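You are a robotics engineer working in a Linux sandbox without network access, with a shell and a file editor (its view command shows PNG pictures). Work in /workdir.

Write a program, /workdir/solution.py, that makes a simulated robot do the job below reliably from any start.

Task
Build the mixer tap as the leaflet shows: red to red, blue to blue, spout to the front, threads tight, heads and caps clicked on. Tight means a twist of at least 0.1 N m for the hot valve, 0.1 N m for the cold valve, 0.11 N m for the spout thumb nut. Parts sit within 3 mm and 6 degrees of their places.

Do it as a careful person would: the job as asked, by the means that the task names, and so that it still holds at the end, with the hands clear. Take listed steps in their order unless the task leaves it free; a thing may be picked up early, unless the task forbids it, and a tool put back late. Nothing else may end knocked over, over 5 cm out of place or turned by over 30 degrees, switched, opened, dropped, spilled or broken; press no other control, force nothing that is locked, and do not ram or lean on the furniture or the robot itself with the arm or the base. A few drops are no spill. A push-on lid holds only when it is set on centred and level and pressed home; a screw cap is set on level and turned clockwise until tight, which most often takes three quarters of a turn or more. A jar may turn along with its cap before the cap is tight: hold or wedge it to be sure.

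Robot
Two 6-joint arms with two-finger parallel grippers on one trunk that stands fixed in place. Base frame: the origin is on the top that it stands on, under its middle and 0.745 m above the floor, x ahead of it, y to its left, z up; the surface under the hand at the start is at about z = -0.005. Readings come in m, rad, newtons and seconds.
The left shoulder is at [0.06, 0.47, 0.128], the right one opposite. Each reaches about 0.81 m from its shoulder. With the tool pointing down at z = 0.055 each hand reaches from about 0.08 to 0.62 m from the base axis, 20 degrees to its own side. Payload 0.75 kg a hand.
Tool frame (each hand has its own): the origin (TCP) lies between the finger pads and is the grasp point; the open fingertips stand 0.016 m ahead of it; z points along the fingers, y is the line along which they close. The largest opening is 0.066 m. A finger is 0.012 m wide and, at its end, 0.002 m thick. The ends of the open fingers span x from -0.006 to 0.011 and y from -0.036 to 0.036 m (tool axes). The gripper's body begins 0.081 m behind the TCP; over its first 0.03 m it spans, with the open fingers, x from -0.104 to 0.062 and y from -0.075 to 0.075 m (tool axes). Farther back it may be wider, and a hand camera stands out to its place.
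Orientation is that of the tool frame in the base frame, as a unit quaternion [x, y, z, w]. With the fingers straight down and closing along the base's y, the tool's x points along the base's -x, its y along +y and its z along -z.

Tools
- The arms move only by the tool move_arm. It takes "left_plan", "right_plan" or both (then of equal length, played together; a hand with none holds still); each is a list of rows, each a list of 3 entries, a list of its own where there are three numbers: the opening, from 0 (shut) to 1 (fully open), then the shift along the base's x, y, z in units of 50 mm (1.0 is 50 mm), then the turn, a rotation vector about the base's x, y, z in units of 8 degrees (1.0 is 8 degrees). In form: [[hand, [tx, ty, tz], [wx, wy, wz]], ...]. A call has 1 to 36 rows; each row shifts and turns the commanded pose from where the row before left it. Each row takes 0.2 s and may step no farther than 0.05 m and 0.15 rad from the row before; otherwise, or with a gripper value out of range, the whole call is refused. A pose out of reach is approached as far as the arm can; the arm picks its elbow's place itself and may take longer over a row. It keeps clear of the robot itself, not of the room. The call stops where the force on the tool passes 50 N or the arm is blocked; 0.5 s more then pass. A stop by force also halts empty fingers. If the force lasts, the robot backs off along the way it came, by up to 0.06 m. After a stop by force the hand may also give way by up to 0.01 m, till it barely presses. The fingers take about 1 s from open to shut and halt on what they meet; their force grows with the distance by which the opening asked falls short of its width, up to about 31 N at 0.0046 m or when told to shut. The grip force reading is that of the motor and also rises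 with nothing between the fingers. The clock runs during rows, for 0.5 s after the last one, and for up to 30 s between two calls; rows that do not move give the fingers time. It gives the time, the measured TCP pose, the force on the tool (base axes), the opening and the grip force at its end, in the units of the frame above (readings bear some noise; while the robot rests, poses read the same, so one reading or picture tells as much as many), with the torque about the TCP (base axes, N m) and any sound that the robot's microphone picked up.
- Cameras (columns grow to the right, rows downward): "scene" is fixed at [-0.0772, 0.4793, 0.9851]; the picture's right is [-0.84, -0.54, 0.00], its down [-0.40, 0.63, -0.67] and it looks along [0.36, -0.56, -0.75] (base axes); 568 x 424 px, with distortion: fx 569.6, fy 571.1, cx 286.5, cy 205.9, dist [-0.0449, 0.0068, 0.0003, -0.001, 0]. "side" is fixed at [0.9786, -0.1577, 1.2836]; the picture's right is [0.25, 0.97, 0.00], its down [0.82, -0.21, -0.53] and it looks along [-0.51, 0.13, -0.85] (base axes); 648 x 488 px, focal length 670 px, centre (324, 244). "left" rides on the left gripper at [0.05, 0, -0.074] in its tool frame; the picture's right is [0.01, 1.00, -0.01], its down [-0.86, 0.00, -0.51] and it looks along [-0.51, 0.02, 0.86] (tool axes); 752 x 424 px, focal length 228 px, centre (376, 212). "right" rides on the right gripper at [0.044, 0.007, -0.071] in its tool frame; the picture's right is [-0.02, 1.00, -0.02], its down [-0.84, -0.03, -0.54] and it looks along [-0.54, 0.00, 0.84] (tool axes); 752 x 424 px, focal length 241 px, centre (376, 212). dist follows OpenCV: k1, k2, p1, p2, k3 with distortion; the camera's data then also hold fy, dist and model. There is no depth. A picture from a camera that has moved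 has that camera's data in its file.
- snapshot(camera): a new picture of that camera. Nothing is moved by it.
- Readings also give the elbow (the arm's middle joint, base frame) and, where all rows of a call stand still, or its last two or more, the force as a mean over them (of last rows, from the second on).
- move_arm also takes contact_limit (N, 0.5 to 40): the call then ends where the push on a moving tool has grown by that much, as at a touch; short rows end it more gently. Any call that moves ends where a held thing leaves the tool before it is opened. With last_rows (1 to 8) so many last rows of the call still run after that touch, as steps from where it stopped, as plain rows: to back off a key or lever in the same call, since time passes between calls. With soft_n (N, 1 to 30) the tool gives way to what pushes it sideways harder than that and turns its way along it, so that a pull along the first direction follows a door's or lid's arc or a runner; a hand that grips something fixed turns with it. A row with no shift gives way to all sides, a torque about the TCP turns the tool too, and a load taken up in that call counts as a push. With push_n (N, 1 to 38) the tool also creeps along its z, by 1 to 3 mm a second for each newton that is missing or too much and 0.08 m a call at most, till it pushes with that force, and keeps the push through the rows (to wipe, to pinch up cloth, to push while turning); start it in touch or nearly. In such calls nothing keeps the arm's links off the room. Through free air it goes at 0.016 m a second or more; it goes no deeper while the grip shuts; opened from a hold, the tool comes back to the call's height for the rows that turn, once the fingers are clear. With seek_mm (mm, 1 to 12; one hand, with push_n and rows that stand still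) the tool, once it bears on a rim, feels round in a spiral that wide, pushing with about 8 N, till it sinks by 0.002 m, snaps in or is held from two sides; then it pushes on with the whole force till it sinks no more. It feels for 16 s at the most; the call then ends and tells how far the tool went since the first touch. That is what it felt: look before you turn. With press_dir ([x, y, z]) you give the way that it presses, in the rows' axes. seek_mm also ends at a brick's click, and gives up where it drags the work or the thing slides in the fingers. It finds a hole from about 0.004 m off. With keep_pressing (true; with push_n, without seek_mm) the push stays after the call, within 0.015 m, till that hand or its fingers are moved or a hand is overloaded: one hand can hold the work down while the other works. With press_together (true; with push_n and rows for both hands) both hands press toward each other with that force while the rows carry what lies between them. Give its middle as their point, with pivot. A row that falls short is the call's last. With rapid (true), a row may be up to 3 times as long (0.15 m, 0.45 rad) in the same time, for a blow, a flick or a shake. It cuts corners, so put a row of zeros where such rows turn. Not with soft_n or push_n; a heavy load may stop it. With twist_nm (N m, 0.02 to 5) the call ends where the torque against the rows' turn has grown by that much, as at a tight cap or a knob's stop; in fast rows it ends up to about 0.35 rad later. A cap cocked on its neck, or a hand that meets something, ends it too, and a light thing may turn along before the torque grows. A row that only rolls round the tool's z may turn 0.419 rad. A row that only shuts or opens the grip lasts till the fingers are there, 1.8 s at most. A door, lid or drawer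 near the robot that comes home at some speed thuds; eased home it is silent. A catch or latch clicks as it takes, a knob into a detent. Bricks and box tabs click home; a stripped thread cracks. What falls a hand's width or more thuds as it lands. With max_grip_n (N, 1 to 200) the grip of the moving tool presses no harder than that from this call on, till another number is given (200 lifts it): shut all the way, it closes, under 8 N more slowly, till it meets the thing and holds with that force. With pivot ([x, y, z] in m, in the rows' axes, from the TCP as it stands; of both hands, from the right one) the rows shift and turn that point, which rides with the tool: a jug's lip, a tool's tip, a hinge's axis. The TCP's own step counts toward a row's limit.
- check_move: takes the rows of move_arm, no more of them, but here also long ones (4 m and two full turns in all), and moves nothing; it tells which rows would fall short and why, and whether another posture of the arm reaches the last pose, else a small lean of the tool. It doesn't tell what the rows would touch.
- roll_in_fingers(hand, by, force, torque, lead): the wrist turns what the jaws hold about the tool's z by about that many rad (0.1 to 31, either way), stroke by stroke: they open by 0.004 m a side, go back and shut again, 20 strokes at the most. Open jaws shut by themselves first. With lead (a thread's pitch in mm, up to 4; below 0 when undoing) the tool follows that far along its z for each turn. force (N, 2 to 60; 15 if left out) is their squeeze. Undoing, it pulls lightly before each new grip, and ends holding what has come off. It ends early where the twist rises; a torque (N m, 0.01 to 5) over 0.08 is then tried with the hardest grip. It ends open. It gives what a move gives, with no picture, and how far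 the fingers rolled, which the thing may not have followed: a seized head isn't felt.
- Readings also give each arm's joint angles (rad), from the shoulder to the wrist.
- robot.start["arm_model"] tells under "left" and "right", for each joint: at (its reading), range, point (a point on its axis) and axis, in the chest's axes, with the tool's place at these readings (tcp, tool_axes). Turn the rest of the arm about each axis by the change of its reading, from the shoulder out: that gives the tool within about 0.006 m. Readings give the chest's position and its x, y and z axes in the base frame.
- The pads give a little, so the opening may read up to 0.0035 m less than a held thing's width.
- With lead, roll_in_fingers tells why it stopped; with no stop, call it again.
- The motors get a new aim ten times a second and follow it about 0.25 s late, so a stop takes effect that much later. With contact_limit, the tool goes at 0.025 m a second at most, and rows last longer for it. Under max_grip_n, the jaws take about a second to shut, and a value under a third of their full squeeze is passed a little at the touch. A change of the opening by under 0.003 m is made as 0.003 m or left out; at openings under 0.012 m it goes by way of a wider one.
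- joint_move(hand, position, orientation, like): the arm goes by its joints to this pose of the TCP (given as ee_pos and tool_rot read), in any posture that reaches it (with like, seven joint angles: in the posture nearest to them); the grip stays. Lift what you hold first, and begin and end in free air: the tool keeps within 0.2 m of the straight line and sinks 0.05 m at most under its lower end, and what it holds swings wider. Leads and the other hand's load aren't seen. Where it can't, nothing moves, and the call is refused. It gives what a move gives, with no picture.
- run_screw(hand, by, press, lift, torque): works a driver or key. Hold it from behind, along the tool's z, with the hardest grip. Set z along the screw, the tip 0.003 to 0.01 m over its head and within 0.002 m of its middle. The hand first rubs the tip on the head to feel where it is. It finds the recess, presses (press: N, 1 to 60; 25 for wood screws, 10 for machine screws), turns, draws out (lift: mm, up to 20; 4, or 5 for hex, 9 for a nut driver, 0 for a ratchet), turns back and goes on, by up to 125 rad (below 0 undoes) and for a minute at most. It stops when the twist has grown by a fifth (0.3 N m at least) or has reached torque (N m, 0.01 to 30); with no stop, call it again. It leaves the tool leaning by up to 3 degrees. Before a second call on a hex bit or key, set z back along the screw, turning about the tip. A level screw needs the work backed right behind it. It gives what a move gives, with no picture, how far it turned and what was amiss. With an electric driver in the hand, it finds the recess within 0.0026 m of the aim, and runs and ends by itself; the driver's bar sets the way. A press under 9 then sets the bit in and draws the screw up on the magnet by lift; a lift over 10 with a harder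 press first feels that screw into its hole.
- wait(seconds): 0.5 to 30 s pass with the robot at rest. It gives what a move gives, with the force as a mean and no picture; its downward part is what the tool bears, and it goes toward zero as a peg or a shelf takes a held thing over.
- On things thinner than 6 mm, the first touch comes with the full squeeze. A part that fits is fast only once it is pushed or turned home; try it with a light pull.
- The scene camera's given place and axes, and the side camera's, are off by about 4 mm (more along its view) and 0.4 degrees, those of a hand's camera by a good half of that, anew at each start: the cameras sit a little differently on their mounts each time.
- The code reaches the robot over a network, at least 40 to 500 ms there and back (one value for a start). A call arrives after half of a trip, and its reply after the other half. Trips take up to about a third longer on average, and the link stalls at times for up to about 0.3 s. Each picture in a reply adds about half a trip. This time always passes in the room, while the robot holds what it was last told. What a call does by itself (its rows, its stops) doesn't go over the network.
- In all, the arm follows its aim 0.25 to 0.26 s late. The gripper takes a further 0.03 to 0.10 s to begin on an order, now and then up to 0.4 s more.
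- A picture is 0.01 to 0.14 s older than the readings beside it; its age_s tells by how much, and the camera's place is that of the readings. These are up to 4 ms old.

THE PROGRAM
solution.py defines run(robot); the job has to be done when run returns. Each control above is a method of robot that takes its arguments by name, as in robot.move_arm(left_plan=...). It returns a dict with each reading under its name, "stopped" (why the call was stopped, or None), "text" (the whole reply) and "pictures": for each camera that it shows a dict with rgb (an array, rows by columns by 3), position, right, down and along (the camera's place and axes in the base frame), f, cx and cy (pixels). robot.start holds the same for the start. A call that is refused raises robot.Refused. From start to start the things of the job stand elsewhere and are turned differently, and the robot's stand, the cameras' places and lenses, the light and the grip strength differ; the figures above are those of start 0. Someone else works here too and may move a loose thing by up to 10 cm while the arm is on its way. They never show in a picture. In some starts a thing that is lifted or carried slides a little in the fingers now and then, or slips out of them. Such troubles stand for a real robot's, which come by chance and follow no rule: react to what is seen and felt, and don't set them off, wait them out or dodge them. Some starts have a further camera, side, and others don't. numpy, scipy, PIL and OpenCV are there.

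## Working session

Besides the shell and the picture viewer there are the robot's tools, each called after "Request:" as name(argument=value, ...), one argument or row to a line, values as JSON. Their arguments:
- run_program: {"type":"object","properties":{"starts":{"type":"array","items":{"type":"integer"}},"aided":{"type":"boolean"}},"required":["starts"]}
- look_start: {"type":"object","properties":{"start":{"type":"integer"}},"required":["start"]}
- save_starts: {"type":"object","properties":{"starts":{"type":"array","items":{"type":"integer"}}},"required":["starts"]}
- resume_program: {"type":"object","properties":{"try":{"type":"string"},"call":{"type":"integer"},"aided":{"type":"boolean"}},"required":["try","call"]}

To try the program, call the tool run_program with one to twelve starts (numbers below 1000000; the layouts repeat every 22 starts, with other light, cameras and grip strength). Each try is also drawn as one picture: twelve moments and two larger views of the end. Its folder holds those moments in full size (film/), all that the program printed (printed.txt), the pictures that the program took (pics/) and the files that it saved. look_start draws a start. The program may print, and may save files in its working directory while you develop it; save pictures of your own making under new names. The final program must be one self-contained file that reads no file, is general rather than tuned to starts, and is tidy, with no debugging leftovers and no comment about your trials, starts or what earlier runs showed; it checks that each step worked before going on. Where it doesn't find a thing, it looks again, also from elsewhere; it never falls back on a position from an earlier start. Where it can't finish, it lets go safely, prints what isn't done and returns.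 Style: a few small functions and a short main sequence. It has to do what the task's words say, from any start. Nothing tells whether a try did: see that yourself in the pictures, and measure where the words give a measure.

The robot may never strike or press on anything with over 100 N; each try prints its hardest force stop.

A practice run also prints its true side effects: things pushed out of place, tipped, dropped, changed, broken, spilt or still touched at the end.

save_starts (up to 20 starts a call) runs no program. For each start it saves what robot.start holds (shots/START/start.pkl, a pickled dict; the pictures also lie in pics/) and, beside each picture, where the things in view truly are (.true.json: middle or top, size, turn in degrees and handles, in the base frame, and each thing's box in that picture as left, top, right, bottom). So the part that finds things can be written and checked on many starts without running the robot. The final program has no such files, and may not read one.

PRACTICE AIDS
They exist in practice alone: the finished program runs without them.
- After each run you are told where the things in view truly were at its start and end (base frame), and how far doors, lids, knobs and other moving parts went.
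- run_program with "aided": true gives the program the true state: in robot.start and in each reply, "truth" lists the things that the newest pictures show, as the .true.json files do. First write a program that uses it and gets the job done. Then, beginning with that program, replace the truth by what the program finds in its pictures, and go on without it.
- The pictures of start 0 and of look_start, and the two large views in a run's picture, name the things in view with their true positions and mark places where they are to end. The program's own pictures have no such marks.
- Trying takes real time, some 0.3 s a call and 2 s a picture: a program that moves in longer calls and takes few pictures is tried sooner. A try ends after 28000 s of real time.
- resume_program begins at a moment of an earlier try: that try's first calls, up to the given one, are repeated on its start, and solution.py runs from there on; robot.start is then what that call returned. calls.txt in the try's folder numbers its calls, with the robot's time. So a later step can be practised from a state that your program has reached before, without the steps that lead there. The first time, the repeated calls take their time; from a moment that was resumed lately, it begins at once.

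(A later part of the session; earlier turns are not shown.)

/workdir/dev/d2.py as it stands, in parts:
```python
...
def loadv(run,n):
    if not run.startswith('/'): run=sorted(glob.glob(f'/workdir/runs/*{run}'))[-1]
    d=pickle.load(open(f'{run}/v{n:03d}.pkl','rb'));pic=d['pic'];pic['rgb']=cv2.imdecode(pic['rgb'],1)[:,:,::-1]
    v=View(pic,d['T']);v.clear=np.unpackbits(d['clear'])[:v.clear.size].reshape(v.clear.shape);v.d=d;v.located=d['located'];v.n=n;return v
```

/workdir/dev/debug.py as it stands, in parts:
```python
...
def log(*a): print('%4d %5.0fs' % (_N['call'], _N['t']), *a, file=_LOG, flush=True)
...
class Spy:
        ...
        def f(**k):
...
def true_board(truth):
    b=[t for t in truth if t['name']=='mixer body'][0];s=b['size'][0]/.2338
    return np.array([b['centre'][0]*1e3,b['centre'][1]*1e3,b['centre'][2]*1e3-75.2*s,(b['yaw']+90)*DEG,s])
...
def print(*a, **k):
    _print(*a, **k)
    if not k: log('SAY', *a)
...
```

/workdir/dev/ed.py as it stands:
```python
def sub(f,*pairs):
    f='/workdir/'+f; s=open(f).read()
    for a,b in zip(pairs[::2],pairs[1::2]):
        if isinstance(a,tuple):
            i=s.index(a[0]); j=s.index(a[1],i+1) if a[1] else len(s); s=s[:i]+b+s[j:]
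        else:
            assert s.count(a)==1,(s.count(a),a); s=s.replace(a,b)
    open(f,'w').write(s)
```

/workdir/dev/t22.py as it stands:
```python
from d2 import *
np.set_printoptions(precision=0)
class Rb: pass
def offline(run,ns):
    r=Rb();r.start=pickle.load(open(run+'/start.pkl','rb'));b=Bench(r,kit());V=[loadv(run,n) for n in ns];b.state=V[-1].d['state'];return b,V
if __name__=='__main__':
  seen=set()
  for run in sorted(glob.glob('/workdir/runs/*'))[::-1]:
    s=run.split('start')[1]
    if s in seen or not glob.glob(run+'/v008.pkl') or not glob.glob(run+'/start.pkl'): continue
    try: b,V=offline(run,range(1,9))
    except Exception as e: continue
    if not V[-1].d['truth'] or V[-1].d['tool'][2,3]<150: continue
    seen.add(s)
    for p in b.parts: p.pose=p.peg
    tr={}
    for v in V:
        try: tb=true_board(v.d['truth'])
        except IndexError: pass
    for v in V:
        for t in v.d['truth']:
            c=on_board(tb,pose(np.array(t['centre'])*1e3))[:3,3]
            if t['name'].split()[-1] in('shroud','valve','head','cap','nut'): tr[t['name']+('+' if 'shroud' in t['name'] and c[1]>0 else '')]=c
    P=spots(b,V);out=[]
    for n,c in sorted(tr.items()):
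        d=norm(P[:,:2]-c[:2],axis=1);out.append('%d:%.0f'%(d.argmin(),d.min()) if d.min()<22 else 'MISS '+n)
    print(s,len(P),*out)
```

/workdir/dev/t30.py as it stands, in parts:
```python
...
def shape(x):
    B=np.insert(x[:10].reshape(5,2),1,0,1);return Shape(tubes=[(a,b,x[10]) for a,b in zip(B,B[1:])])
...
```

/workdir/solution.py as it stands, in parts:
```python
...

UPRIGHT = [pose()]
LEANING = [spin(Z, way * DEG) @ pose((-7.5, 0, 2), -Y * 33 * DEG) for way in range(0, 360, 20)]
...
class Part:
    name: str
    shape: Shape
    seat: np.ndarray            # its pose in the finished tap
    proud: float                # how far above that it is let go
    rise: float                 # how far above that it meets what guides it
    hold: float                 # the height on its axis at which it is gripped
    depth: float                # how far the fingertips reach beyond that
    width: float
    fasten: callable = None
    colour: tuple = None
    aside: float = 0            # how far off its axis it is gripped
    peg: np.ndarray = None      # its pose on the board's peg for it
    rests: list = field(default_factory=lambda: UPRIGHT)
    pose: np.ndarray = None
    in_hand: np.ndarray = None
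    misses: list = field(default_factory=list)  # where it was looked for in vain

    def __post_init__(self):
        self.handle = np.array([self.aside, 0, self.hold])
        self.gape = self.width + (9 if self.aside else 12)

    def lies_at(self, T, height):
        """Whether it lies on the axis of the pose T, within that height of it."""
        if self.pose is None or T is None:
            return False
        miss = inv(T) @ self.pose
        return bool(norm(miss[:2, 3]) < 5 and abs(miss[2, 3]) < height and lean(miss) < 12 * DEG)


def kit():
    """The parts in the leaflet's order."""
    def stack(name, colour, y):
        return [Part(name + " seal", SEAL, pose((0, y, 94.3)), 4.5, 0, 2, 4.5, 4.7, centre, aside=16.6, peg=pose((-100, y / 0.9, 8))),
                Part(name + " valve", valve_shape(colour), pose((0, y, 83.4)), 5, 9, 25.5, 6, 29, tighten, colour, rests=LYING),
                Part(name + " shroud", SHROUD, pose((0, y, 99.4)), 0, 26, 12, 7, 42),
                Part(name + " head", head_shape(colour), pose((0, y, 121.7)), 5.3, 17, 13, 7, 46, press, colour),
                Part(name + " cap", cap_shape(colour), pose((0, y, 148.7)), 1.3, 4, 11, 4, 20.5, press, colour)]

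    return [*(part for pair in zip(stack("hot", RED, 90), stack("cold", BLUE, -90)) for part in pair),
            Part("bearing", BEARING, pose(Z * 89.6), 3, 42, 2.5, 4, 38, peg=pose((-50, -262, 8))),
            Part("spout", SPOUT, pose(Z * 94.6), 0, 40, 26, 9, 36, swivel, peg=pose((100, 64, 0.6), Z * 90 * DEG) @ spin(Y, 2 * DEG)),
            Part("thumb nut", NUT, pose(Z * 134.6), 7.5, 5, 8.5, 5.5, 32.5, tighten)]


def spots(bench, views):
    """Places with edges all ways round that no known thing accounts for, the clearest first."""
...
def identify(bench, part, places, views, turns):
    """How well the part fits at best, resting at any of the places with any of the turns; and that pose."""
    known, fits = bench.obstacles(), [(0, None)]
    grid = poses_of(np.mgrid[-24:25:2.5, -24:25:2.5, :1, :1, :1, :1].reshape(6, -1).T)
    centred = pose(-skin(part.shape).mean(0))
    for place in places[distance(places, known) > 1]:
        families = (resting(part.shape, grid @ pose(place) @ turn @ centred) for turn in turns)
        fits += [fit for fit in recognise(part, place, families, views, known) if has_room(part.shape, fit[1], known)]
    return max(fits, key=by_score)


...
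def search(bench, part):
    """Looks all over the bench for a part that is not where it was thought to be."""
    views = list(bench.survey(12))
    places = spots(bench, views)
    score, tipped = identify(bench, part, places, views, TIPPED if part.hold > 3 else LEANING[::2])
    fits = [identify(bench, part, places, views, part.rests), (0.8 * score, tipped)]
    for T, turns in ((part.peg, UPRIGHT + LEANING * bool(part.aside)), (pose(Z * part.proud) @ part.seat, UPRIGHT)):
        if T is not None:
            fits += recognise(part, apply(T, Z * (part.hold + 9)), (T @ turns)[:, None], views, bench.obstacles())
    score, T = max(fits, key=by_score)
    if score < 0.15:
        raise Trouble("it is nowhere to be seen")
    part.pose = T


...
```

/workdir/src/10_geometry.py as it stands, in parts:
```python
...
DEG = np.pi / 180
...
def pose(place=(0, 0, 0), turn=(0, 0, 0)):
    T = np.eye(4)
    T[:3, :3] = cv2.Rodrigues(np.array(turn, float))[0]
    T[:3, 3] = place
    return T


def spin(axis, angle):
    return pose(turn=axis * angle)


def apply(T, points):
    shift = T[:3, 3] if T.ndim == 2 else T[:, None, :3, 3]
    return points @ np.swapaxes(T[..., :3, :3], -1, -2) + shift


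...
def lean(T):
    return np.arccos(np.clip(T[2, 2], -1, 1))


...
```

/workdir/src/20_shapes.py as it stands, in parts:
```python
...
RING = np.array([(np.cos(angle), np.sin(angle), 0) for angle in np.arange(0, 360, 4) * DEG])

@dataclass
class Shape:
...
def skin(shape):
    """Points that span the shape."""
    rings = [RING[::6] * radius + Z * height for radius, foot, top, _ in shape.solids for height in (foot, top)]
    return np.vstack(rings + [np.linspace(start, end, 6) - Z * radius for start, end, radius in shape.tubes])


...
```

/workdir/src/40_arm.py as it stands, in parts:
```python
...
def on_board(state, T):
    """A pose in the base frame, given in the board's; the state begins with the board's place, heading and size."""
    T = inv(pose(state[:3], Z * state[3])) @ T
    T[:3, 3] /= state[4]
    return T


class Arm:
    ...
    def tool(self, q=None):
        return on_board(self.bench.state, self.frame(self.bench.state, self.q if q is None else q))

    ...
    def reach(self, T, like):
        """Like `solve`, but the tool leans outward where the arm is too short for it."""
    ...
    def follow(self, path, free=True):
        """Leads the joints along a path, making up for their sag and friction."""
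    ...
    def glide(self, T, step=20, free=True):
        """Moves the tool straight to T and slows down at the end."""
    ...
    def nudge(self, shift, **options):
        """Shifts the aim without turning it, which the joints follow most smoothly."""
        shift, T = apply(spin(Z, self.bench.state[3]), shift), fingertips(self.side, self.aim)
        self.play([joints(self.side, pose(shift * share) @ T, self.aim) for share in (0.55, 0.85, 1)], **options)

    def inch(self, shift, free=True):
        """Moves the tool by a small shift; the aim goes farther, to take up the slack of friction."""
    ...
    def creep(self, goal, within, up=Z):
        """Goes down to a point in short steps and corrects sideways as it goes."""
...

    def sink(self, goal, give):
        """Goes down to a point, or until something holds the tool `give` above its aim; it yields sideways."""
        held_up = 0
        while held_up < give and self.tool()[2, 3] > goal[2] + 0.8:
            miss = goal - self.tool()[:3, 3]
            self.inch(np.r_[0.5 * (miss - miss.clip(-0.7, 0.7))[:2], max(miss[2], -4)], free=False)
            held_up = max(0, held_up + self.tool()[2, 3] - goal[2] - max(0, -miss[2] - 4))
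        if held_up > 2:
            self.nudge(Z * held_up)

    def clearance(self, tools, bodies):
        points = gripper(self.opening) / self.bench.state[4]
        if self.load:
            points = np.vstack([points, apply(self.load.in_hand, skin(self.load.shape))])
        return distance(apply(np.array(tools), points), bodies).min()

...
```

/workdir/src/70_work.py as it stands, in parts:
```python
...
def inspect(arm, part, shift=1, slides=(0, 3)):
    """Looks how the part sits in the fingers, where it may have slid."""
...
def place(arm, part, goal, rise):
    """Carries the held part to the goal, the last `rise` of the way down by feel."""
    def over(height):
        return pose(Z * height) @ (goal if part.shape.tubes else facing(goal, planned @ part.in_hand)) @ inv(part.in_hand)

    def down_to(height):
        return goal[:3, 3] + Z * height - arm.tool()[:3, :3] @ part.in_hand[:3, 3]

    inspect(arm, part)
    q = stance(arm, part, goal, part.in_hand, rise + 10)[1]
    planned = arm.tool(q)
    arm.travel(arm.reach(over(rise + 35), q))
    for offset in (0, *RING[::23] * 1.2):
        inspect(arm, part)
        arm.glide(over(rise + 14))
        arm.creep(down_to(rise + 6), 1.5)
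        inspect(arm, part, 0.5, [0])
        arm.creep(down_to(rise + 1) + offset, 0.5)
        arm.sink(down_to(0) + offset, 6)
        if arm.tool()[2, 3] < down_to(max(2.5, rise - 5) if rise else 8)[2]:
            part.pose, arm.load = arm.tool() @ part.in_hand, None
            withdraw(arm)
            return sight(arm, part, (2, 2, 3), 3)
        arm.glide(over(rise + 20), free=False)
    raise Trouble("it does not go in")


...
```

```bash
cd /workdir; cat > dev/sk.py <<'E'
import glob,sys
R={}
for run in sorted(sum((glob.glob(f'/workdir/runs/{a}*') for a in sys.argv[1:]),[])):
    for l in open(run+'/log.txt'):
        if ' PLAN ' in l: w=l.split('PLAN ')[1].split(' [')[0].split()[-1];R.setdefault(w,[]).append([])
        if ' sink ' in l: R[w][-1].append(min(float(s.split()[-1]) for s in l.split('sink')[1].split('|')))
for k,v in R.items(): print(k,*['/'.join('%.1f'%x for x in a[:4]) for a in v if a])
E
python dev/sk.py 038 039 040 043
```

```text
seal -0.2 0.7 0.6 -0.2 1.3 0.8 0.1 -0.4 -0.6 0.4 0.7 0.4 2.2 1.2 0.8 1.7 1.2 0.7 1.9 1.6 2.4 2.5 2.0 1.4 1.6 0.4 0.3 0.2 1.2 1.2 0.8 1.5 0.8 1.0 0.8
bearing 0.2 0.7 0.1 0.5 -0.6 0.1 0.7 -0.7 -0.3 -0.3 0.7 -0.1 0.6 -0.1
spout 0.4 -0.4 -0.6 38.3/-1.2 0.3 -0.6 0.1 -0.5 -1.0 1.1 7.0 1.1 8.8 39.1/39.1/39.4/39.0 41.0/41.3/41.0/28.8 41.5/41.2/40.5/40.2
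nut 0.5 0.9 0.3 1.3 0.8 -1.3 -0.1 -0.0 -0.3 1.2/1.3/1.1/1.3 0.7 -0.1
valve 1.6 1.1 1.5 0.7 0.3 0.1 1.3 0.8 13.2/14.2/12.8/14.7 13.4/13.9/12.8/13.4 15.9/14.0/14.3/13.0 8.7/8.3/0.4 0.6 0.9 1.5 0.4 1.0 -0.2 0.5 0.2 -0.8 2.6 0.7 8.9/8.8/4.5/4.8 -0.7 -0.3 22.9/19.4/18.4/19.0 -0.0 1.3
shroud 1.6 -0.2 0.2 -0.6 -0.7 -0.9 -0.7 -0.5 0.3 -0.5 -0.3 0.4 0.1 -1.0 0.3 0.7 -0.2 0.3 9.4 -0.0 -0.2 0.6
head 8.4 0.6 0.8 0.6 8.3 8.9 1.6 2.1 16.2/-1.2 -0.1 8.1 0.8 8.7 1.4 11.8/17.7/18.0/3.7 16.3/16.8/14.3/16.3 17.3/16.9/16.2/17.2 15.8/16.3/10.7/9.7 8.0 9.0 1.4 15.7/14.9/16.3/17.4 10.0/8.4 9.1 -1.8 18.2/17.3/16.9/17.0 0.6
cap 0.7 2.5 0.8 0.7 0.3 -0.0 3.8/3.2/3.4/0.1 0.5 0.7 0.6 1.3 0.2 -0.1 1.0 0.6 1.3 0.6 1.1/5.0/1.2 1.3 0.8 1.5/1.2 0.8
```

```bash
cd /workdir/dev; cat > e.py <<'E'
from ed import sub
sub('src/40_arm.py',
('    def sink(','    def clearance'),'''    def sink(self, goal):
        """Goes down to a point, or until something holds the tool up; it yields sideways."""
        held_up = 0
        while held_up < 6 and self.tool()[2, 3] > goal[2] + 0.8:
            miss = goal - self.tool()[:3, 3]
            self.inch(np.r_[0.5 * (miss - miss.clip(-0.7, 0.7))[:2], max(miss[2], -4)], free=False)
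            held_up = max(0, held_up + self.tool()[2, 3] - goal[2] - max(0, -miss[2] - 4))
        if held_up > 2:
            self.nudge(Z * held_up)

    def feel_round(self, T):
        """Circles ever wider round the pose T with a light push down, till the tool drops into a hole."""
        lowest = self.tool()[2, 3]
        for step in range(32):
            angles = (step + np.array([1, 2, 3]) / 3) * np.pi / 4
            self.follow([self.reach(pose(spin(Z, a)[:3, 0] * a / 5 - Z * 4.5) @ T, self.q) for a in angles], free=False)
            if self.tool()[2, 3] < lowest - 2:
                return True
        return False

''')
sub('src/70_work.py',
('    for offset in (0, *RING','            part.pose, arm.load'),'''    enough = np.clip(rise - 5, 2.5, 9.5) if rise else 8
    for _ in range(3):
        inspect(arm, part)
        arm.glide(over(rise + 14))
        arm.creep(down_to(rise + 6), 1.5)
        inspect(arm, part, 0.5, [0])
        arm.creep(down_to(rise + 1), 0.5)
        arm.sink(down_to(0))
        while rise and arm.tool()[2, 3] > down_to(enough)[2] and arm.feel_round(arm.tool()):
            arm.sink(np.r_[arm.tool()[:2, 3], down_to(0)[2]])
        if arm.tool()[2, 3] < down_to(enough)[2]:
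''')
E
python e.py; cat x5.py
```

```text
def run(robot):
    bench = resumed(robot,'040_start14',189); arm=bench.arms[1]; part=bench.parts[1]; arm.read(robot.start)
    arm.look();tel(part)
    arm.grip(0,max_grip_n=200);arm.look();tel(part)
    arm.glide(pose(Z*12)@arm.tool());arm.look();tel(part)
    withdraw(arm);arm.look();tel(part)
```

```bash
cd /workdir/dev; cat > e.py <<'E'
from ed import sub
sub('src/60_parts.py',
('UPRIGHT = ','@dataclass'),'''def all_ways(count, *turns):
    return [spin(Z, 2 * np.pi * way / count) @ turn for way in range(count) for turn in turns]


UPRIGHT = [pose()]
LEANING = all_ways(18, pose((-7.5, 0, 2), -Y * 33 * DEG))
LYING = all_ways(24, *(spin(Y, tilt * DEG) for tilt in (62, 88, 103)))
SPRAWLED = all_ways(36, spin(X, 90 * DEG), spin(Y, -13 * DEG), spin(X, -90 * DEG))
TIPPED = [T for tilt in np.arange(20, 181, 20) * DEG for T in all_ways(int(16 * np.sin(tilt)) + 1, spin(Y, tilt))]


''',
'''    rests: list = field(default_factory=lambda: UPRIGHT)
''','''    rests: list = field(default_factory=lambda: UPRIGHT)    # how it mostly lies
    falls: list = field(default_factory=lambda: TIPPED)     # how else it may
''',
'''        self.gape = self.width + (9 if self.aside else 12)
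''','''        self.gape = self.width + (9 if self.aside else 12)
        self.stops = self.rests[1::9] or UPRIGHT + LYING[1::9]  # how it can be put down
''',
'aside=16.6, peg=pose((-100, y / 0.9, 8))),','aside=16.6,\n                     peg=pose((-100, y / 0.9, 8)), falls=LEANING[::2]),',
'peg=pose((-50, -262, 8))),','peg=pose((-50, -262, 8)), falls=LEANING[::2]),',
'swivel, peg=pose((100, 64, 0.6), Z * 90 * DEG) @ spin(Y, -2 * DEG)),','swivel,\n                 peg=pose((100, 64, 0.6), Z * 90 * DEG) @ spin(Y, -2 * DEG), rests=SPRAWLED, falls=[]),',
'pose(-skin(part.shape).mean(0))','pose(-Z * skin(part.shape).mean(0))',
'TIPPED if part.hold > 3 else LEANING[::2])','part.falls)')
E
python e.py; cat > t37.py <<'E'
# offline search on recorded surveys
from t22 import *
import re
CASES=[('043_start13',12,0),('043_start13',12,1),('043_start13',12,3),('043_start11',12,1),('043_start11',12,2),('043_start16',11,1),('043_start8',12,0),('043_start16',12,0),
 ('043_start12',4,0),('043_start11',5,0),('043_start14',6,0),('043_start8',7,0),('043_start16',8,0),('043_start13',9,0),('043_start14',12,0),('043_start12',12,0)]
exec(sys.argv[2] if len(sys.argv)>2 else '')
for run,i,k in CASES[int(sys.argv[1])::2]:
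    run='/workdir/runs/'+run;ends=[]
    for l in open(run+'/log.txt'):
        if ' look ' in l: n=int(l.split()[3])
        if 'IDENT' in l and n not in ends: ends.append(n)
    b,V=offline(run,range(ends[k]-9,ends[k]+1));V=[v for v in V if v.located]
    for p,T in zip(b.parts,loadv(run,ends[k]+1).d['poses']): p.pose=T
    p=b.parts[i];old=p.pose;p.pose=None;t0=time.time()
    for v in V:
        try: tb=true_board(v.d['truth'])
        except IndexError: pass
    C=[(on_board(tb,pose(np.array(t['centre'])*1e3))[:3,3],t['tilt']) for v in V for t in v.d['truth'] if t['name'].endswith(p.name.split()[-1]) and (not p.colour or t['name'][:3]==p.name[:3])]
    mid=np.array((-69.5,0,32.5)) if p.shape.tubes else Z*skin(p.shape)[:,2].max()/2
    P=spots(b,V);out=[]
    for turns in (p.rests,p.falls):
        R=sorted([r for r in [(*identify(b,p,P[j:j+1],V,turns),j) for j in range(len(P))] if r[1] is not None],key=by_score,reverse=True)
        out.append(' '.join('%s%.2f(#%d @%.0f,%.0f L%.0f)'%('*' if min(norm(apply(T,mid)-c) for c,t in C)<7 else '',sc,j,*T[:2,3],lean(T)/DEG) for sc,T,j in R[:3]))
    print(run[-7:],p.name,C[-1][1],' | '.join(out),'%.0fs'%(time.time()-t0))
E
(python t37.py 0 & python t37.py 1; wait)
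```

```text
start13 thumb nut 39 *0.40(#0 @147,-257 L1) 0.29(#4 @43,-139 L0) 0.23(#14 @-100,414 L0) | *0.53(#0 @147,-257 L171) 0.47(#6 @-91,-149 L97) 0.40(#10 @-117,197 L96) 22s
start13 thumb nut 38 *0.43(#0 @147,-257 L1) 0.23(#7 @-102,412 L0) 0.20(#11 @-124,-285 L0) | *0.54(#0 @150,-259 L163) 0.52(#4 @-22,-289 L98) 0.51(#5 @-90,-149 L97) 23s
start11 thumb nut 0 *0.42(#1 @104,-246 L0) 0.29(#8 @-61,74 L0) 0.25(#2 @-155,-268 L0) | *0.51(#1 @107,-245 L162) 0.42(#12 @150,275 L85) 0.41(#10 @-108,318 L100) 23s
_start8 thumb nut 0 *0.53(#1 @-131,-208 L0) 0.27(#7 @81,-138 L0) 0.20(#11 @-122,284 L0) | *0.63(#1 @-131,-208 L178) 0.41(#11 @-123,278 L97) 0.41(#8 @-177,-339 L74) 22s
start12 hot shroud 0 *0.68(#0 @95,-158 L0) 0.23(#9 @46,-144 L0) 0.21(#14 @116,-282 L0) | *0.76(#0 @94,-159 L169) 0.40(#8 @-204,-277 L77) 0.38(#11 @191,-244 L97) 21s
start14 hot head 0 *0.75(#0 @24,149 L0) | *0.75(#0 @26,152 L6) 9s
start16 hot cap 0 *0.88(#0 @-91,-45 L0) | *0.86(#0 @-89,-48 L19) 8s
start14 thumb nut 0 *0.59(#1 @-116,-254 L0) *0.58(#0 @-116,-254 L0) 0.24(#11 @85,-134 L0) | *0.71(#1 @-115,-254 L180) *0.68(#0 @-115,-257 L161) 0.55(#8 @-89,165 L84) 20s
start13 thumb nut 38 *0.38(#0 @148,-257 L0) 0.33(#1 @-75,98 L0) 0.29(#10 @-105,404 L0) | 0.53(#14 @-180,415 L126) *0.51(#0 @144,-260 L151) 0.49(#11 @-90,-149 L102) 23s
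start11 thumb nut 0 *0.48(#0 @104,-246 L0) 0.29(#1 @-90,-320 L0) 0.27(#13 @-196,111 L0) | 0.57(#13 @-216,121 L59) 0.52(#15 @45,299 L102) *0.50(#0 @108,-246 L161) 24s
start16 spout 13 *0.64(#1 @48,-231 L14) 0.39(#0 @-91,-201 L85) 0.37(#4 @-125,-335 L82) |  44s
start16 thumb nut 0 *0.50(#0 @81,-324 L0) 0.27(#5 @56,-142 L0) 0.22(#6 @115,-139 L0) | *0.60(#0 @81,-324 L178) 0.48(#7 @-53,424 L60) 0.41(#12 @175,-256 L89) 22s
start11 cold shroud 0 *0.62(#0 @-40,-175 L0) 0.19(#1 @-158,-260 L0) 0.16(#13 @-124,281 L0) | *0.66(#0 @-40,-175 L176) 0.45(#9 @133,-174 L80) 0.42(#4 @98,-126 L60) 21s
_start8 cold head 0 *0.61(#0 @75,159 L0) | *0.60(#0 @74,160 L3) 13s
start13 cold cap 0 *0.75(#0 @-79,-15 L0) | *0.76(#0 @-81,-19 L22) 6s
start12 thumb nut 0 *0.58(#0 @-57,-142 L0) 0.22(#8 @46,-143 L0) 0.21(#12 @-122,287 L0) | *0.60(#0 @-56,-143 L173) 0.48(#10 @190,-227 L98) 0.41(#12 @-123,277 L99) 20s
```

```bash
cd /workdir && wc -l src/*.py && cat src/10_geometry.py src/20_shapes.py src/30_view.py
```

```text
   82 src/10_geometry.py
  149 src/20_shapes.py
  148 src/30_view.py
  249 src/40_arm.py
   88 src/50_bench.py
  167 src/60_parts.py
  351 src/70_work.py
   47 src/80_main.py
 1281 total
"""Builds the mixer tap in the leaflet's order.

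Lengths are in mm. The work is planned in the board's frame (origin on its top, x away from the
robot) at the kit's nominal size; every hand picture ties the soft arms to that frame anew.
"""
from dataclasses import dataclass, field, replace
from itertools import product
from operator import itemgetter

import cv2
import numpy as np
from numpy.linalg import inv, norm
from scipy.spatial.transform import Rotation

DEG = np.pi / 180
X, Y, Z = np.eye(3)
RANDOM = np.random.default_rng(0)
by_score = itemgetter(0)


class Trouble(Exception):
    """A step did not work."""


# ---------------------------------------------------------------- poses

def pose(place=(0, 0, 0), turn=(0, 0, 0)):
    T = np.eye(4)
    T[:3, :3] = cv2.Rodrigues(np.array(turn, float))[0]
    T[:3, 3] = place
    return T


def spin(axis, angle):
    return pose(turn=axis * angle)


def apply(T, points):
    shift = T[:3, 3] if T.ndim == 2 else T[:, None, :3, 3]
    return points @ np.swapaxes(T[..., :3, :3], -1, -2) + shift


def twist(T):
    return np.r_[T[:3, 3], Rotation.from_matrix(T[:3, :3]).as_rotvec()]


def poses_of(twists):
    T = np.tile(np.eye(4), (len(twists), 1, 1))
    T[:, :3, :3], T[:, :3, 3] = Rotation.from_rotvec(twists[:, 3:]).as_matrix(), twists[:, :3]
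    return T


def slopes(function, x):
    """How the pose function(x) shifts and turns in its own frame with each entry of x."""
    back = inv(function(x))
    return np.array([twist(back @ function(x + step)) for step in np.eye(len(x)) * 1e-5]).T / 1e-5


def doubt(T, shifts, turns):
    """The covariance of the pose T in its own frame, from mm and degrees along the outer frame's axes."""
    axes = np.kron(np.eye(2), T[:3, :3])
    return axes.T @ np.diag(np.r_[shifts, np.radians(turns)] ** 2) @ axes


def lean(T):
    return np.arccos(np.clip(T[2, 2], -1, 1))


def heading(T):
    return np.arctan2(T[1, 0] - T[0, 1], T[0, 0] + T[1, 1])


def wrap(angle, period=2 * np.pi):
    return (angle + period / 2) % period - period / 2


def kalman(x, P, H, surprise, information):
    gain = P @ H.T @ information @ inv(np.eye(len(H)) + H @ P @ H.T @ information)
    P = P - gain @ H @ P
    return x + gain @ surprise, (P + P.T) / 2


# ---------------------------------------------------------------- shapes

# How the log of red, green and blue differs between the inside and the outside of an edge.
ANY, WARM, COOL = (0, 0, 0), (1, 0, -1), (-1, 0, 1)
RED, BLUE, GOLD = (0.75, -1.15, 0.4), (-0.6, 0, 0.6), (0, 1.2, -1.2)
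DARK, LIGHT = (-0.2, -0.2, -0.2), (0.2, 0.2, 0.2)
RING = np.array([(np.cos(angle), np.sin(angle), 0) for angle in np.arange(0, 360, 4) * DEG])


@dataclass
class Shape:
    solids: list = field(default_factory=list)  # cylinders: radius, foot, top, cue of the outline or None
    rims: list = field(default_factory=list)    # circles: radius, height, cue[, inside lies below (1) or above (-1)]
    boxes: list = field(default_factory=list)   # lowest corner, highest corner, cue of the top's edge or None
    lines: list = field(default_factory=list)   # start, end, way to the outside, cue
    tubes: list = field(default_factory=list)   # start, end, radius
    arcs: list = field(default_factory=list)    # radius, height, cue, the half toward the eye (1) or away from it (-1)


def port_shape(colour):
    return Shape([(25, 34, 40.5, None), (19, 40, 94.3, None), (19.15, 78.6, 90, colour), (13.7, 94, 97.2, None)],
                 [(24.8, 40.6, ANY), (19.15, 78.6, colour, -1), (19.15, 90, colour, 1), (13.7, 97.1, GOLD)])


def valve_shape(colour):
    return Shape([(7.5, 0, 2, None), (9.2, 1.5, 14, ANY), (9.5, 2.3, 8.2, colour), (16.2, 14, 17, ANY),
                  (14, 17, 30, None), (11.9, 30, 33, colour), (3.9, 33, 59, ANY)],
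                 [(8, 0, ANY, -1), (9.5, 2.3, colour, -1), (9.5, 8.2, colour, 1), (16.2, 14, ANY),
                  (11.9, 30, colour, -1), (11.9, 33, colour, 1), (3.3, 59.5, ANY, 1)])


def head_shape(colour):
    return Shape([(12, 0, 9.5, None), (23, 9.5, 22, colour), (21, 22, 26, colour), (18, 26, 32, None)],
                 [(12, 0, ANY), (23, 9.5, colour), (18, 32, ANY), (8.5, 32, ANY)])


def cap_shape(colour):
    return Shape([(7, 0, 5.5, None), (10.4, 5.5, 15.6, colour)], arcs=[(10.05, 16, colour, -1), (10.5, 5.7, colour, 1)])


def finger_shape(opening):
    """The outline of both fingers, in the frame of their tips."""
    lines = [((15.1, 18.2, -37.1), (8, 2.95, -2), (1, 0.3, 0.3)), ((6, 0.25, 0.1), (-0.5, 0.25, 0), (0, -1, 0.3)),
             ((-3.4, 0.55, -3), (-15.9, 4, -37.1), (-0.3, -1, 0))]
    return Shape(lines=[((a + Y * opening / 2) * side, (b + Y * opening / 2) * side, np.multiply(out, side), DARK)
                        for a, b, out in lines for side in ((1, 1, 1), (1, -1, 1))])


BOARD = Shape(boxes=[((-135, -300, -12), (135, 300, 0), WARM), ((-35, -125, 0), (35, 125, 34), ANY),
                     ((-10, -90, 56), (10, 90, 80), None)])
BLOCK = Shape(rims=[(10.3, 18.2, DARK)], boxes=[((-17, -17, 0), (17, 17, 18.2), ANY)])
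POST = Shape([(19.5, 48, 89.6, None), (8.4, 89.6, 134, GOLD), (3, 134, 146, None)], [(19.4, 89.6, ANY), (8.4, 134, ANY)])
SEAL = Shape([(18.8, 0, 4, None)], arcs=[(18.6, 0, DARK, 1), (18.6, 4, DARK, -1), (14.2, 4, LIGHT, 1)])
PEG = Shape([(17, 0, 8, None), (13.1, 8, 15, None)])
BEARING = Shape([(19.1, 0, 5, None)], [(18.9, 0, ANY), (18.9, 5, ANY), (9.8, 5, ANY)])
SHROUD = Shape([(21.5, 0, 22, ANY)], [(21.5, 0, ANY), (21.1, 22, ANY), (4.7, 22, ANY)])
NUT = Shape([(12, 0, 3.5, None), (16.5, 3.5, 13.5, ANY), (14, 13.5, 18, None)], [(16.5, 3.5, ANY), (16.5, 13.5, ANY), (13.5, 18, ANY)])
BEND = np.array([(19, 0, 18), (43, 0, 21.5), (123, 0, 57.2), (136, 0, 55.5), (151, 0, 35)]) * (-1, 1, 1)
SPOUT = Shape([(18.2, 0, 39, ANY)], [(18.2, 0, ANY), (18.2, 39, ANY), (9.3, 39, ANY)], tubes=[(a, b, 7) for a, b in zip(BEND, BEND[1:])])
ROOM = Shape(boxes=[((-2000, -2000, -200), (2000, 2000, -12), None)]
             + [((165 + 0.68 * z, -225, -12), (370, 225, z), None) for z in range(0, 270, 20)])
MAST = Shape([(52, 0, 55, None), (40, 55, 115, None), (24, 115, 700, None)])
PEDESTAL = Shape([(65, 0, 85, None), (88, 85, 200, None)], boxes=[((-200, -102, -20), (102, 102, 5), None)])
FIXED = [(BOARD, pose()), (POST, pose()), (port_shape(RED), pose(Y * 90)), (port_shape(BLUE), pose(Y * -90)),
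         (BLOCK, pose((-90, 180, 0))), (BLOCK, pose((-90, -180, 0)))]


def contour(shape, eye):
    """Rows of point, step along the edge, way to the outside and cue, in the shape's frame."""
    lines, rows = list(shape.lines), []
    for radius, height, cue, *side in shape.rims:
        rows.append((RING * radius + Z * height, np.cross(Z, RING) * radius * 4 * DEG, Z * side[0] if side else RING, cue))
    for radius, height, cue, half in shape.arcs:
        arc = RING[(RING @ eye - radius) * (eye[2] - height) * half > 0]
        rows.append((arc * radius + Z * height, np.cross(Z, arc) * radius * 4 * DEG, arc, cue))
    for (radius, foot, top, cue), side in product(shape.solids, (-1, 1)):
        if cue and norm(eye[:2]) > radius:
            way = spin(Z, np.arctan2(eye[1], eye[0]) + side * np.arccos(radius / norm(eye[:2])))[:3, 0]
            lines.append((way * radius + Z * foot, way * radius + Z * top, way, cue))
    for (start, end, radius), side in product(shape.tubes, (-1, 1)):
        way = np.cross(end - start, eye - start) * side
        lines.append((start + way * radius / norm(way), end + way * radius / norm(way), way / norm(way), ANY))
    for (start, knee, radius), (_, end, _) in zip(shape.tubes, shape.tubes[1:]):
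        along, *across = np.linalg.svd([eye - knee])[2]
        arc = RING[::3, :2] @ across
        arc = arc[(arc @ (knee - start) > 0) & (arc @ (knee - end) > 0)]
        rows.append((knee + arc * radius, np.cross(along, arc) * radius * 12 * DEG, arc, ANY))
    for (x, y, _), (far_x, far_y, top), cue in shape.boxes:
        if cue:
            corners = np.array([(x, y, top), (far_x, y, top), (far_x, far_y, top), (x, far_y, top)])
            lines += zip(corners, np.roll(corners, 1, 0), (-X, -Y, X, Y), [cue] * 4)
    for start, end, outside, cue in lines:
        count = int(norm(np.subtract(end, start)) / 1.5) + 1
        step = np.subtract(end, start) / count
        rows.append((start + (np.arange(count)[:, None] + 0.5) * step, step, outside, cue))
    return np.vstack([np.hstack(np.broadcast_arrays(*row)) for row in rows])


def hidden(points, eye, bodies):
    """Which points lie behind one of the bodies (pairs of shape and pose)."""
    behind = np.zeros(len(points), bool)
    for shape, T in bodies:
        start = apply(inv(T), points)
        ray = apply(inv(T), eye) - start + 1e-9
        nearest = -(start[:, :2] * ray[:, :2]).sum(1) / (ray[:, :2] ** 2).sum(1)
        for radius, foot, top, _ in shape.solids:
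            first, last = np.sort(np.clip((np.array([[foot + 0.2], [top - 0.2]]) - start[:, 2]) / ray[:, 2], 0, 1), 0)
            passing = start[:, :2] + np.clip(nearest, first, last)[:, None] * ray[:, :2]
            behind |= (last > first) & (norm(passing, axis=1) < radius - 0.3)
        for low, high, _ in shape.boxes:
            first, last = np.sort([(np.add(low, 0.3) - start) / ray, (np.add(high, -0.3) - start) / ray], 0)
            behind |= last.min(1).clip(0, 1) > first.max(1).clip(0, 1)
    return behind


def distance(points, bodies):
    """How far each point lies from the nearest of the bodies; below zero inside one."""
    nearest = np.full(points.shape[:-1], np.inf)
    for shape, T in bodies:
        local = apply(inv(T), points)
        out, up = np.hypot(local[..., 0], local[..., 1]), local[..., 2]
        gaps = [np.stack([out - radius, np.maximum(foot - up, up - top)]) for radius, foot, top, _ in shape.solids]
        gaps += [np.moveaxis(np.maximum(low - local, local - high), -1, 0) for low, high, _ in shape.boxes]
        for start, end, radius in shape.tubes:
            share = ((local - start) @ (end - start) / norm(end - start) ** 2).clip(0, 1)
            gaps.append(norm(local - start - share[..., None] * (end - start), axis=-1)[None] - radius)
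        for gap in gaps:
            nearest = np.minimum(nearest, np.sqrt((gap.clip(0) ** 2).sum(0)) + np.minimum(gap.max(0), 0))
    return nearest


def skin(shape):
    """Points that span the shape."""
    rings = [RING[::6] * radius + Z * height for radius, foot, top, _ in shape.solids for height in (foot, top)]
    return np.vstack(rings + [np.linspace(start, end, 6) - Z * radius for start, end, radius in shape.tubes])


def floor(points):
    """The height of the board or the table under each point."""
    return np.where((np.abs(points[..., :2]) < (135, 300)).all(-1), 0, -12)


def resting(shape, T):
    """The pose (or poses) T, let down till the shape touches the floor."""
    points, T = apply(T, skin(shape)), T.copy()
    T[..., 2, 3] += (floor(points) - points[..., 2]).max(-1)
    return T


# ---------------------------------------------------------------- pictures

def camera_pose(picture):
    axes = np.array([picture[name] for name in ("right", "down", "along")]).T
    return pose(np.array(picture["position"]) * 1000, Rotation.from_matrix(axes).as_rotvec())


class View:
    """A picture with its camera's pose T."""

    def __init__(self, picture, T):
        self.T = T
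        self.focal = np.array([picture["f"], picture.get("fy", picture["f"])])
        self.centre = np.array([picture["cx"], picture["cy"]]) - 0.5
        self.bend = picture.get("dist", (0, 0))
        self.rgb = cv2.GaussianBlur(picture["rgb"].astype(np.float32), (0, 0), 0.8)
        self.log = np.log(self.rgb + 24)
        self.clear = np.pad(np.ones(np.array(self.rgb.shape[:2]) - 6, np.uint8), 3)
        self.gradients = {}

    def pixels(self, local):
        flat = local[..., :2] / np.maximum(local[..., 2:], 1)
        if self.bend[0]:
            r2 = np.minimum((flat ** 2).sum(-1, keepdims=True), 1)
            flat = flat * (1 + self.bend[0] * r2 + self.bend[1] * r2 ** 2)
        return np.clip(flat * self.focal + self.centre, -9e3, 9e3)

    def at(self, image, uv):
        u, v = np.moveaxis(np.rint(uv).astype(int), -1, 0)
        return image[v.clip(0, image.shape[0] - 1), u.clip(0, image.shape[1] - 1)]

    def sample(self, image, points):
        return self.at(image, self.pixels(apply(inv(self.T), points)))

    def cover(self, local):
        """Marks what lies behind the hull of these points (camera frame) as hidden."""
        cv2.fillConvexPoly(self.clear, cv2.convexHull(self.pixels(local).round().astype(np.int32)), 0)

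    def project(self, edges, T):
        """Pixels, outward normals and lengths of the edges of a thing at pose (or poses) T."""
        T = inv(self.T) @ T
        uv, ahead, outside = (self.pixels(apply(T, edges[:, :3] + step)) for step in (0, edges[:, 3:6], edges[:, 6:9]))
        length = norm(ahead - uv, axis=-1) + 1e-9
        normal = (ahead - uv)[..., ::-1] * (1, -1) / length[..., None]
        return uv, normal * np.sign((normal * (outside - uv)).sum(-1, keepdims=True)), length

    def edges(self, bodies, others, frame, spacing=3):
        """The bodies' edges that show, about `spacing` pixels apart, in the given frame."""
        rows, eye = [], self.T[:3, 3]
        for shape, T in bodies:
            local, M = contour(shape, apply(inv(T), eye)), inv(frame) @ T
            rows.append(np.c_[apply(M, local[:, :3]), local[:, 3:6] @ M[:3, :3].T, local[:, 6:9] @ M[:3, :3].T, local[:, 9:]])
        rows = np.vstack(rows)
        uv, _, length = self.project(rows, frame)
        rows = rows[(self.at(self.clear, uv) > 0) & (np.diff(np.cumsum(length) // spacing, prepend=0) > 0)]
        return rows[~hidden(apply(frame, rows[:, :3]), eye, [*bodies, *others])]

    def scores(self, edges, poses, blur):
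        """For each of some like poses, how well the picture bears out the edges: 0 for not at all, at most 1."""
        if blur not in self.gradients:
            soft = cv2.GaussianBlur(self.log, (0, 0), blur) * np.hypot(blur, 1) / 10
            self.gradients[blur] = np.dstack([cv2.Sobel(soft, -1, k, 1 - k) * self.clear[..., None] for k in (1, 0)])
        result, cue = [], edges[:, 9:].astype(np.float32)
        nu, nv = self.project(edges, poses[len(poses) // 2])[1].astype(np.float32).T[..., None]
        for batch in np.array_split(inv(self.T) @ poses, len(poses) * len(edges) // 100000 + 1):
            du, dv = np.split(self.at(self.gradients[blur], self.pixels(apply(batch, edges[:, :3]))), 2, -1)
            across, along = du * nu + dv * nv, du * nv - dv * nu
            power, stray, tint = (np.einsum("...i,...i", a, b) for a, b in ((across, across), (along, along), (across, cue)))
            score = np.maximum(power - 3 * stray, 0) / (power + 0.001) * np.where(cue.any(1), np.tanh(-tint / 0.02), 1)
            result.append(score.sum(-1) / max(len(edges), 12))
        return np.concatenate(result)

    def paint(self, colour, place, known):
        """A mask of where the colour shows round a place, but not on known things."""
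        mask = ((self.log @ colour - 0.17) / 0.15).clip(0, 1) * self.clear
        (rows, columns), eye = np.nonzero(mask), self.T[:3, 3]
        rays = np.c_[(np.c_[columns, rows] - self.centre) / self.focal, np.ones(len(rows))] @ self.T[:3, :3].T
        points = eye + rays * (rays @ (place - eye) / (rays ** 2).sum(1))[:, None]
        near = norm(points - place, axis=1) < 45
        near[near] = ~hidden(points[near] + rays[near] * 25, eye, [body for body in known if not body[0].boxes])
        mask[rows, columns] *= near
        return mask

    def overlaps(self, shape, colour, mask, poses):
        """For each of some like poses, how well the shape's faces of that colour cover the mask: 0 to 1."""
        T = inv(self.T) @ poses[len(poses) // 2]
        points = np.vstack([RING * (radius - max(up - top, 0)) + Z * min(up, top) for radius, foot, top, cue in shape.solids
                            if cue == colour for up in np.arange(foot + 0.4, top + radius, 0.8)])
        points, grain = points[~hidden(apply(T, points), np.zeros(3), [(shape, T)])], max(1, self.focal[0] / T[2, 3])
        points = points[np.unique(self.pixels(apply(T, points)) // grain @ (1, 1e4), return_index=True)[1]]
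        return 2 * self.sample(mask, apply(poses, points)).sum(1) / (len(points) + mask.sum() / grain ** 2 + 1)

    def search(self, edges, T, spread):
        """The pose round T that the picture bears out best."""
        def scatter(count, share):
            return poses_of(RANDOM.multivariate_normal(np.zeros(6), spread, count, "ignore") * share)

        edges, best, share = edges[::len(edges) // 120 + 1], T[None], 1.3
        span = np.median(norm(self.project(edges, T @ scatter(30, 1))[0] - self.project(edges, T)[0], axis=-1))
        while span * share > 1:
            count = int(np.clip(15 * (span * share) ** 2, 400, 8000))
            poses = np.insert(best[RANDOM.integers(len(best), size=count)] @ scatter(count, share), count // 2, best[0], 0)
            best = poses[np.argsort(-self.scores(edges, poses, int(np.clip(span * share / 3, 1, 3))))[:12]]
            share /= 2.2
        return best[0]

    def match(self, edges, T, reach):
        """The nearest strong edge across each modelled one: pixel, normal and weight."""
        uv, normal, _ = self.project(edges, T)
        offsets = np.arange(-reach - 1.5, reach + 1.6, 0.5)
        spots = (uv[:, None] + offsets[:, None] * normal[:, None]).astype(np.float32)
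        rgb = cv2.remap(self.rgb, spots, None, cv2.INTER_CUBIC, borderMode=cv2.BORDER_REPLICATE).clip(0) + 24
        step = norm(rgb[:, 3:-1] - rgb[:, 1:-3], axis=2)
        before, here, after = step[:, :-2], step[:, 1:-1], step[:, 2:]
        change, cue = np.log(rgb[:, :-6] / rgb[:, 6:]), edges[:, None, 9:]
        agree = np.where(cue.any(2), np.tanh((change * cue).sum(2) / 0.06).clip(0), 1)
        strength = np.tanh((norm(change, axis=2) - 0.05) / 0.25).clip(0) * agree * ((here > before) & (here >= after))
        best = np.arange(len(uv)), (strength * here ** 0.25 * np.exp(-(offsets[3:-3] / reach) ** 2)).argmax(1)
        shift = offsets[3:-3] + 0.25 * ((after - before) / np.maximum(2 * here - before - after, 1e-6)).clip(-1, 1)
        return uv + shift[best][:, None] * normal, normal, strength[best]

    def fit(self, edges, T, expected, spread):
        """Pulls the pose T onto the picture: pose, what the picture tells of it, and the share of edges found."""
        points, stiffness = edges[:, :3], inv(spread)
        moves = np.array([np.broadcast_to(a, points.shape) for a in np.eye(3)] + [np.cross(a, points) for a in np.eye(3)])
        for reach in (5, 4, 3, 2, 2):
            found, normal, strength = self.match(edges, T, reach)
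            uv = self.pixels(apply(inv(self.T) @ T, points))
            J = ((self.pixels(apply(inv(self.T) @ T, points + 1e-4 * moves)) - uv) * normal).sum(2).T / 1e-4
            gap, strayed, change = ((found - uv) * normal).sum(1), twist(inv(expected) @ T), np.zeros(6)
            for _ in range(4):
                close = 1 / (1 + ((gap - J @ change) * 3 / reach) ** 2)
                weighted = J.T * strength * close * 0.5
                change = np.linalg.solve(weighted @ J + stiffness, weighted @ gap - stiffness @ strayed)
            T = T @ pose(change[:3], change[3:])
        return T, weighted @ J, np.mean(np.minimum(3 * strength, 1) * close)

    def track(self, bodies, others, T, spread):
        """Where the frame T, which carries the bodies, truly is: as `fit` gives it."""
        edges = self.edges(bodies, others, T)
        if len(edges) >= 15:
            found = self.search(edges, T, spread)
            edges = self.edges([(shape, found @ inv(T) @ place) for shape, place in bodies], others, found)
            if len(edges) >= 15:
                return self.fit(edges, found, T, spread)
        return T, np.zeros((6, 6)), 0.0
```

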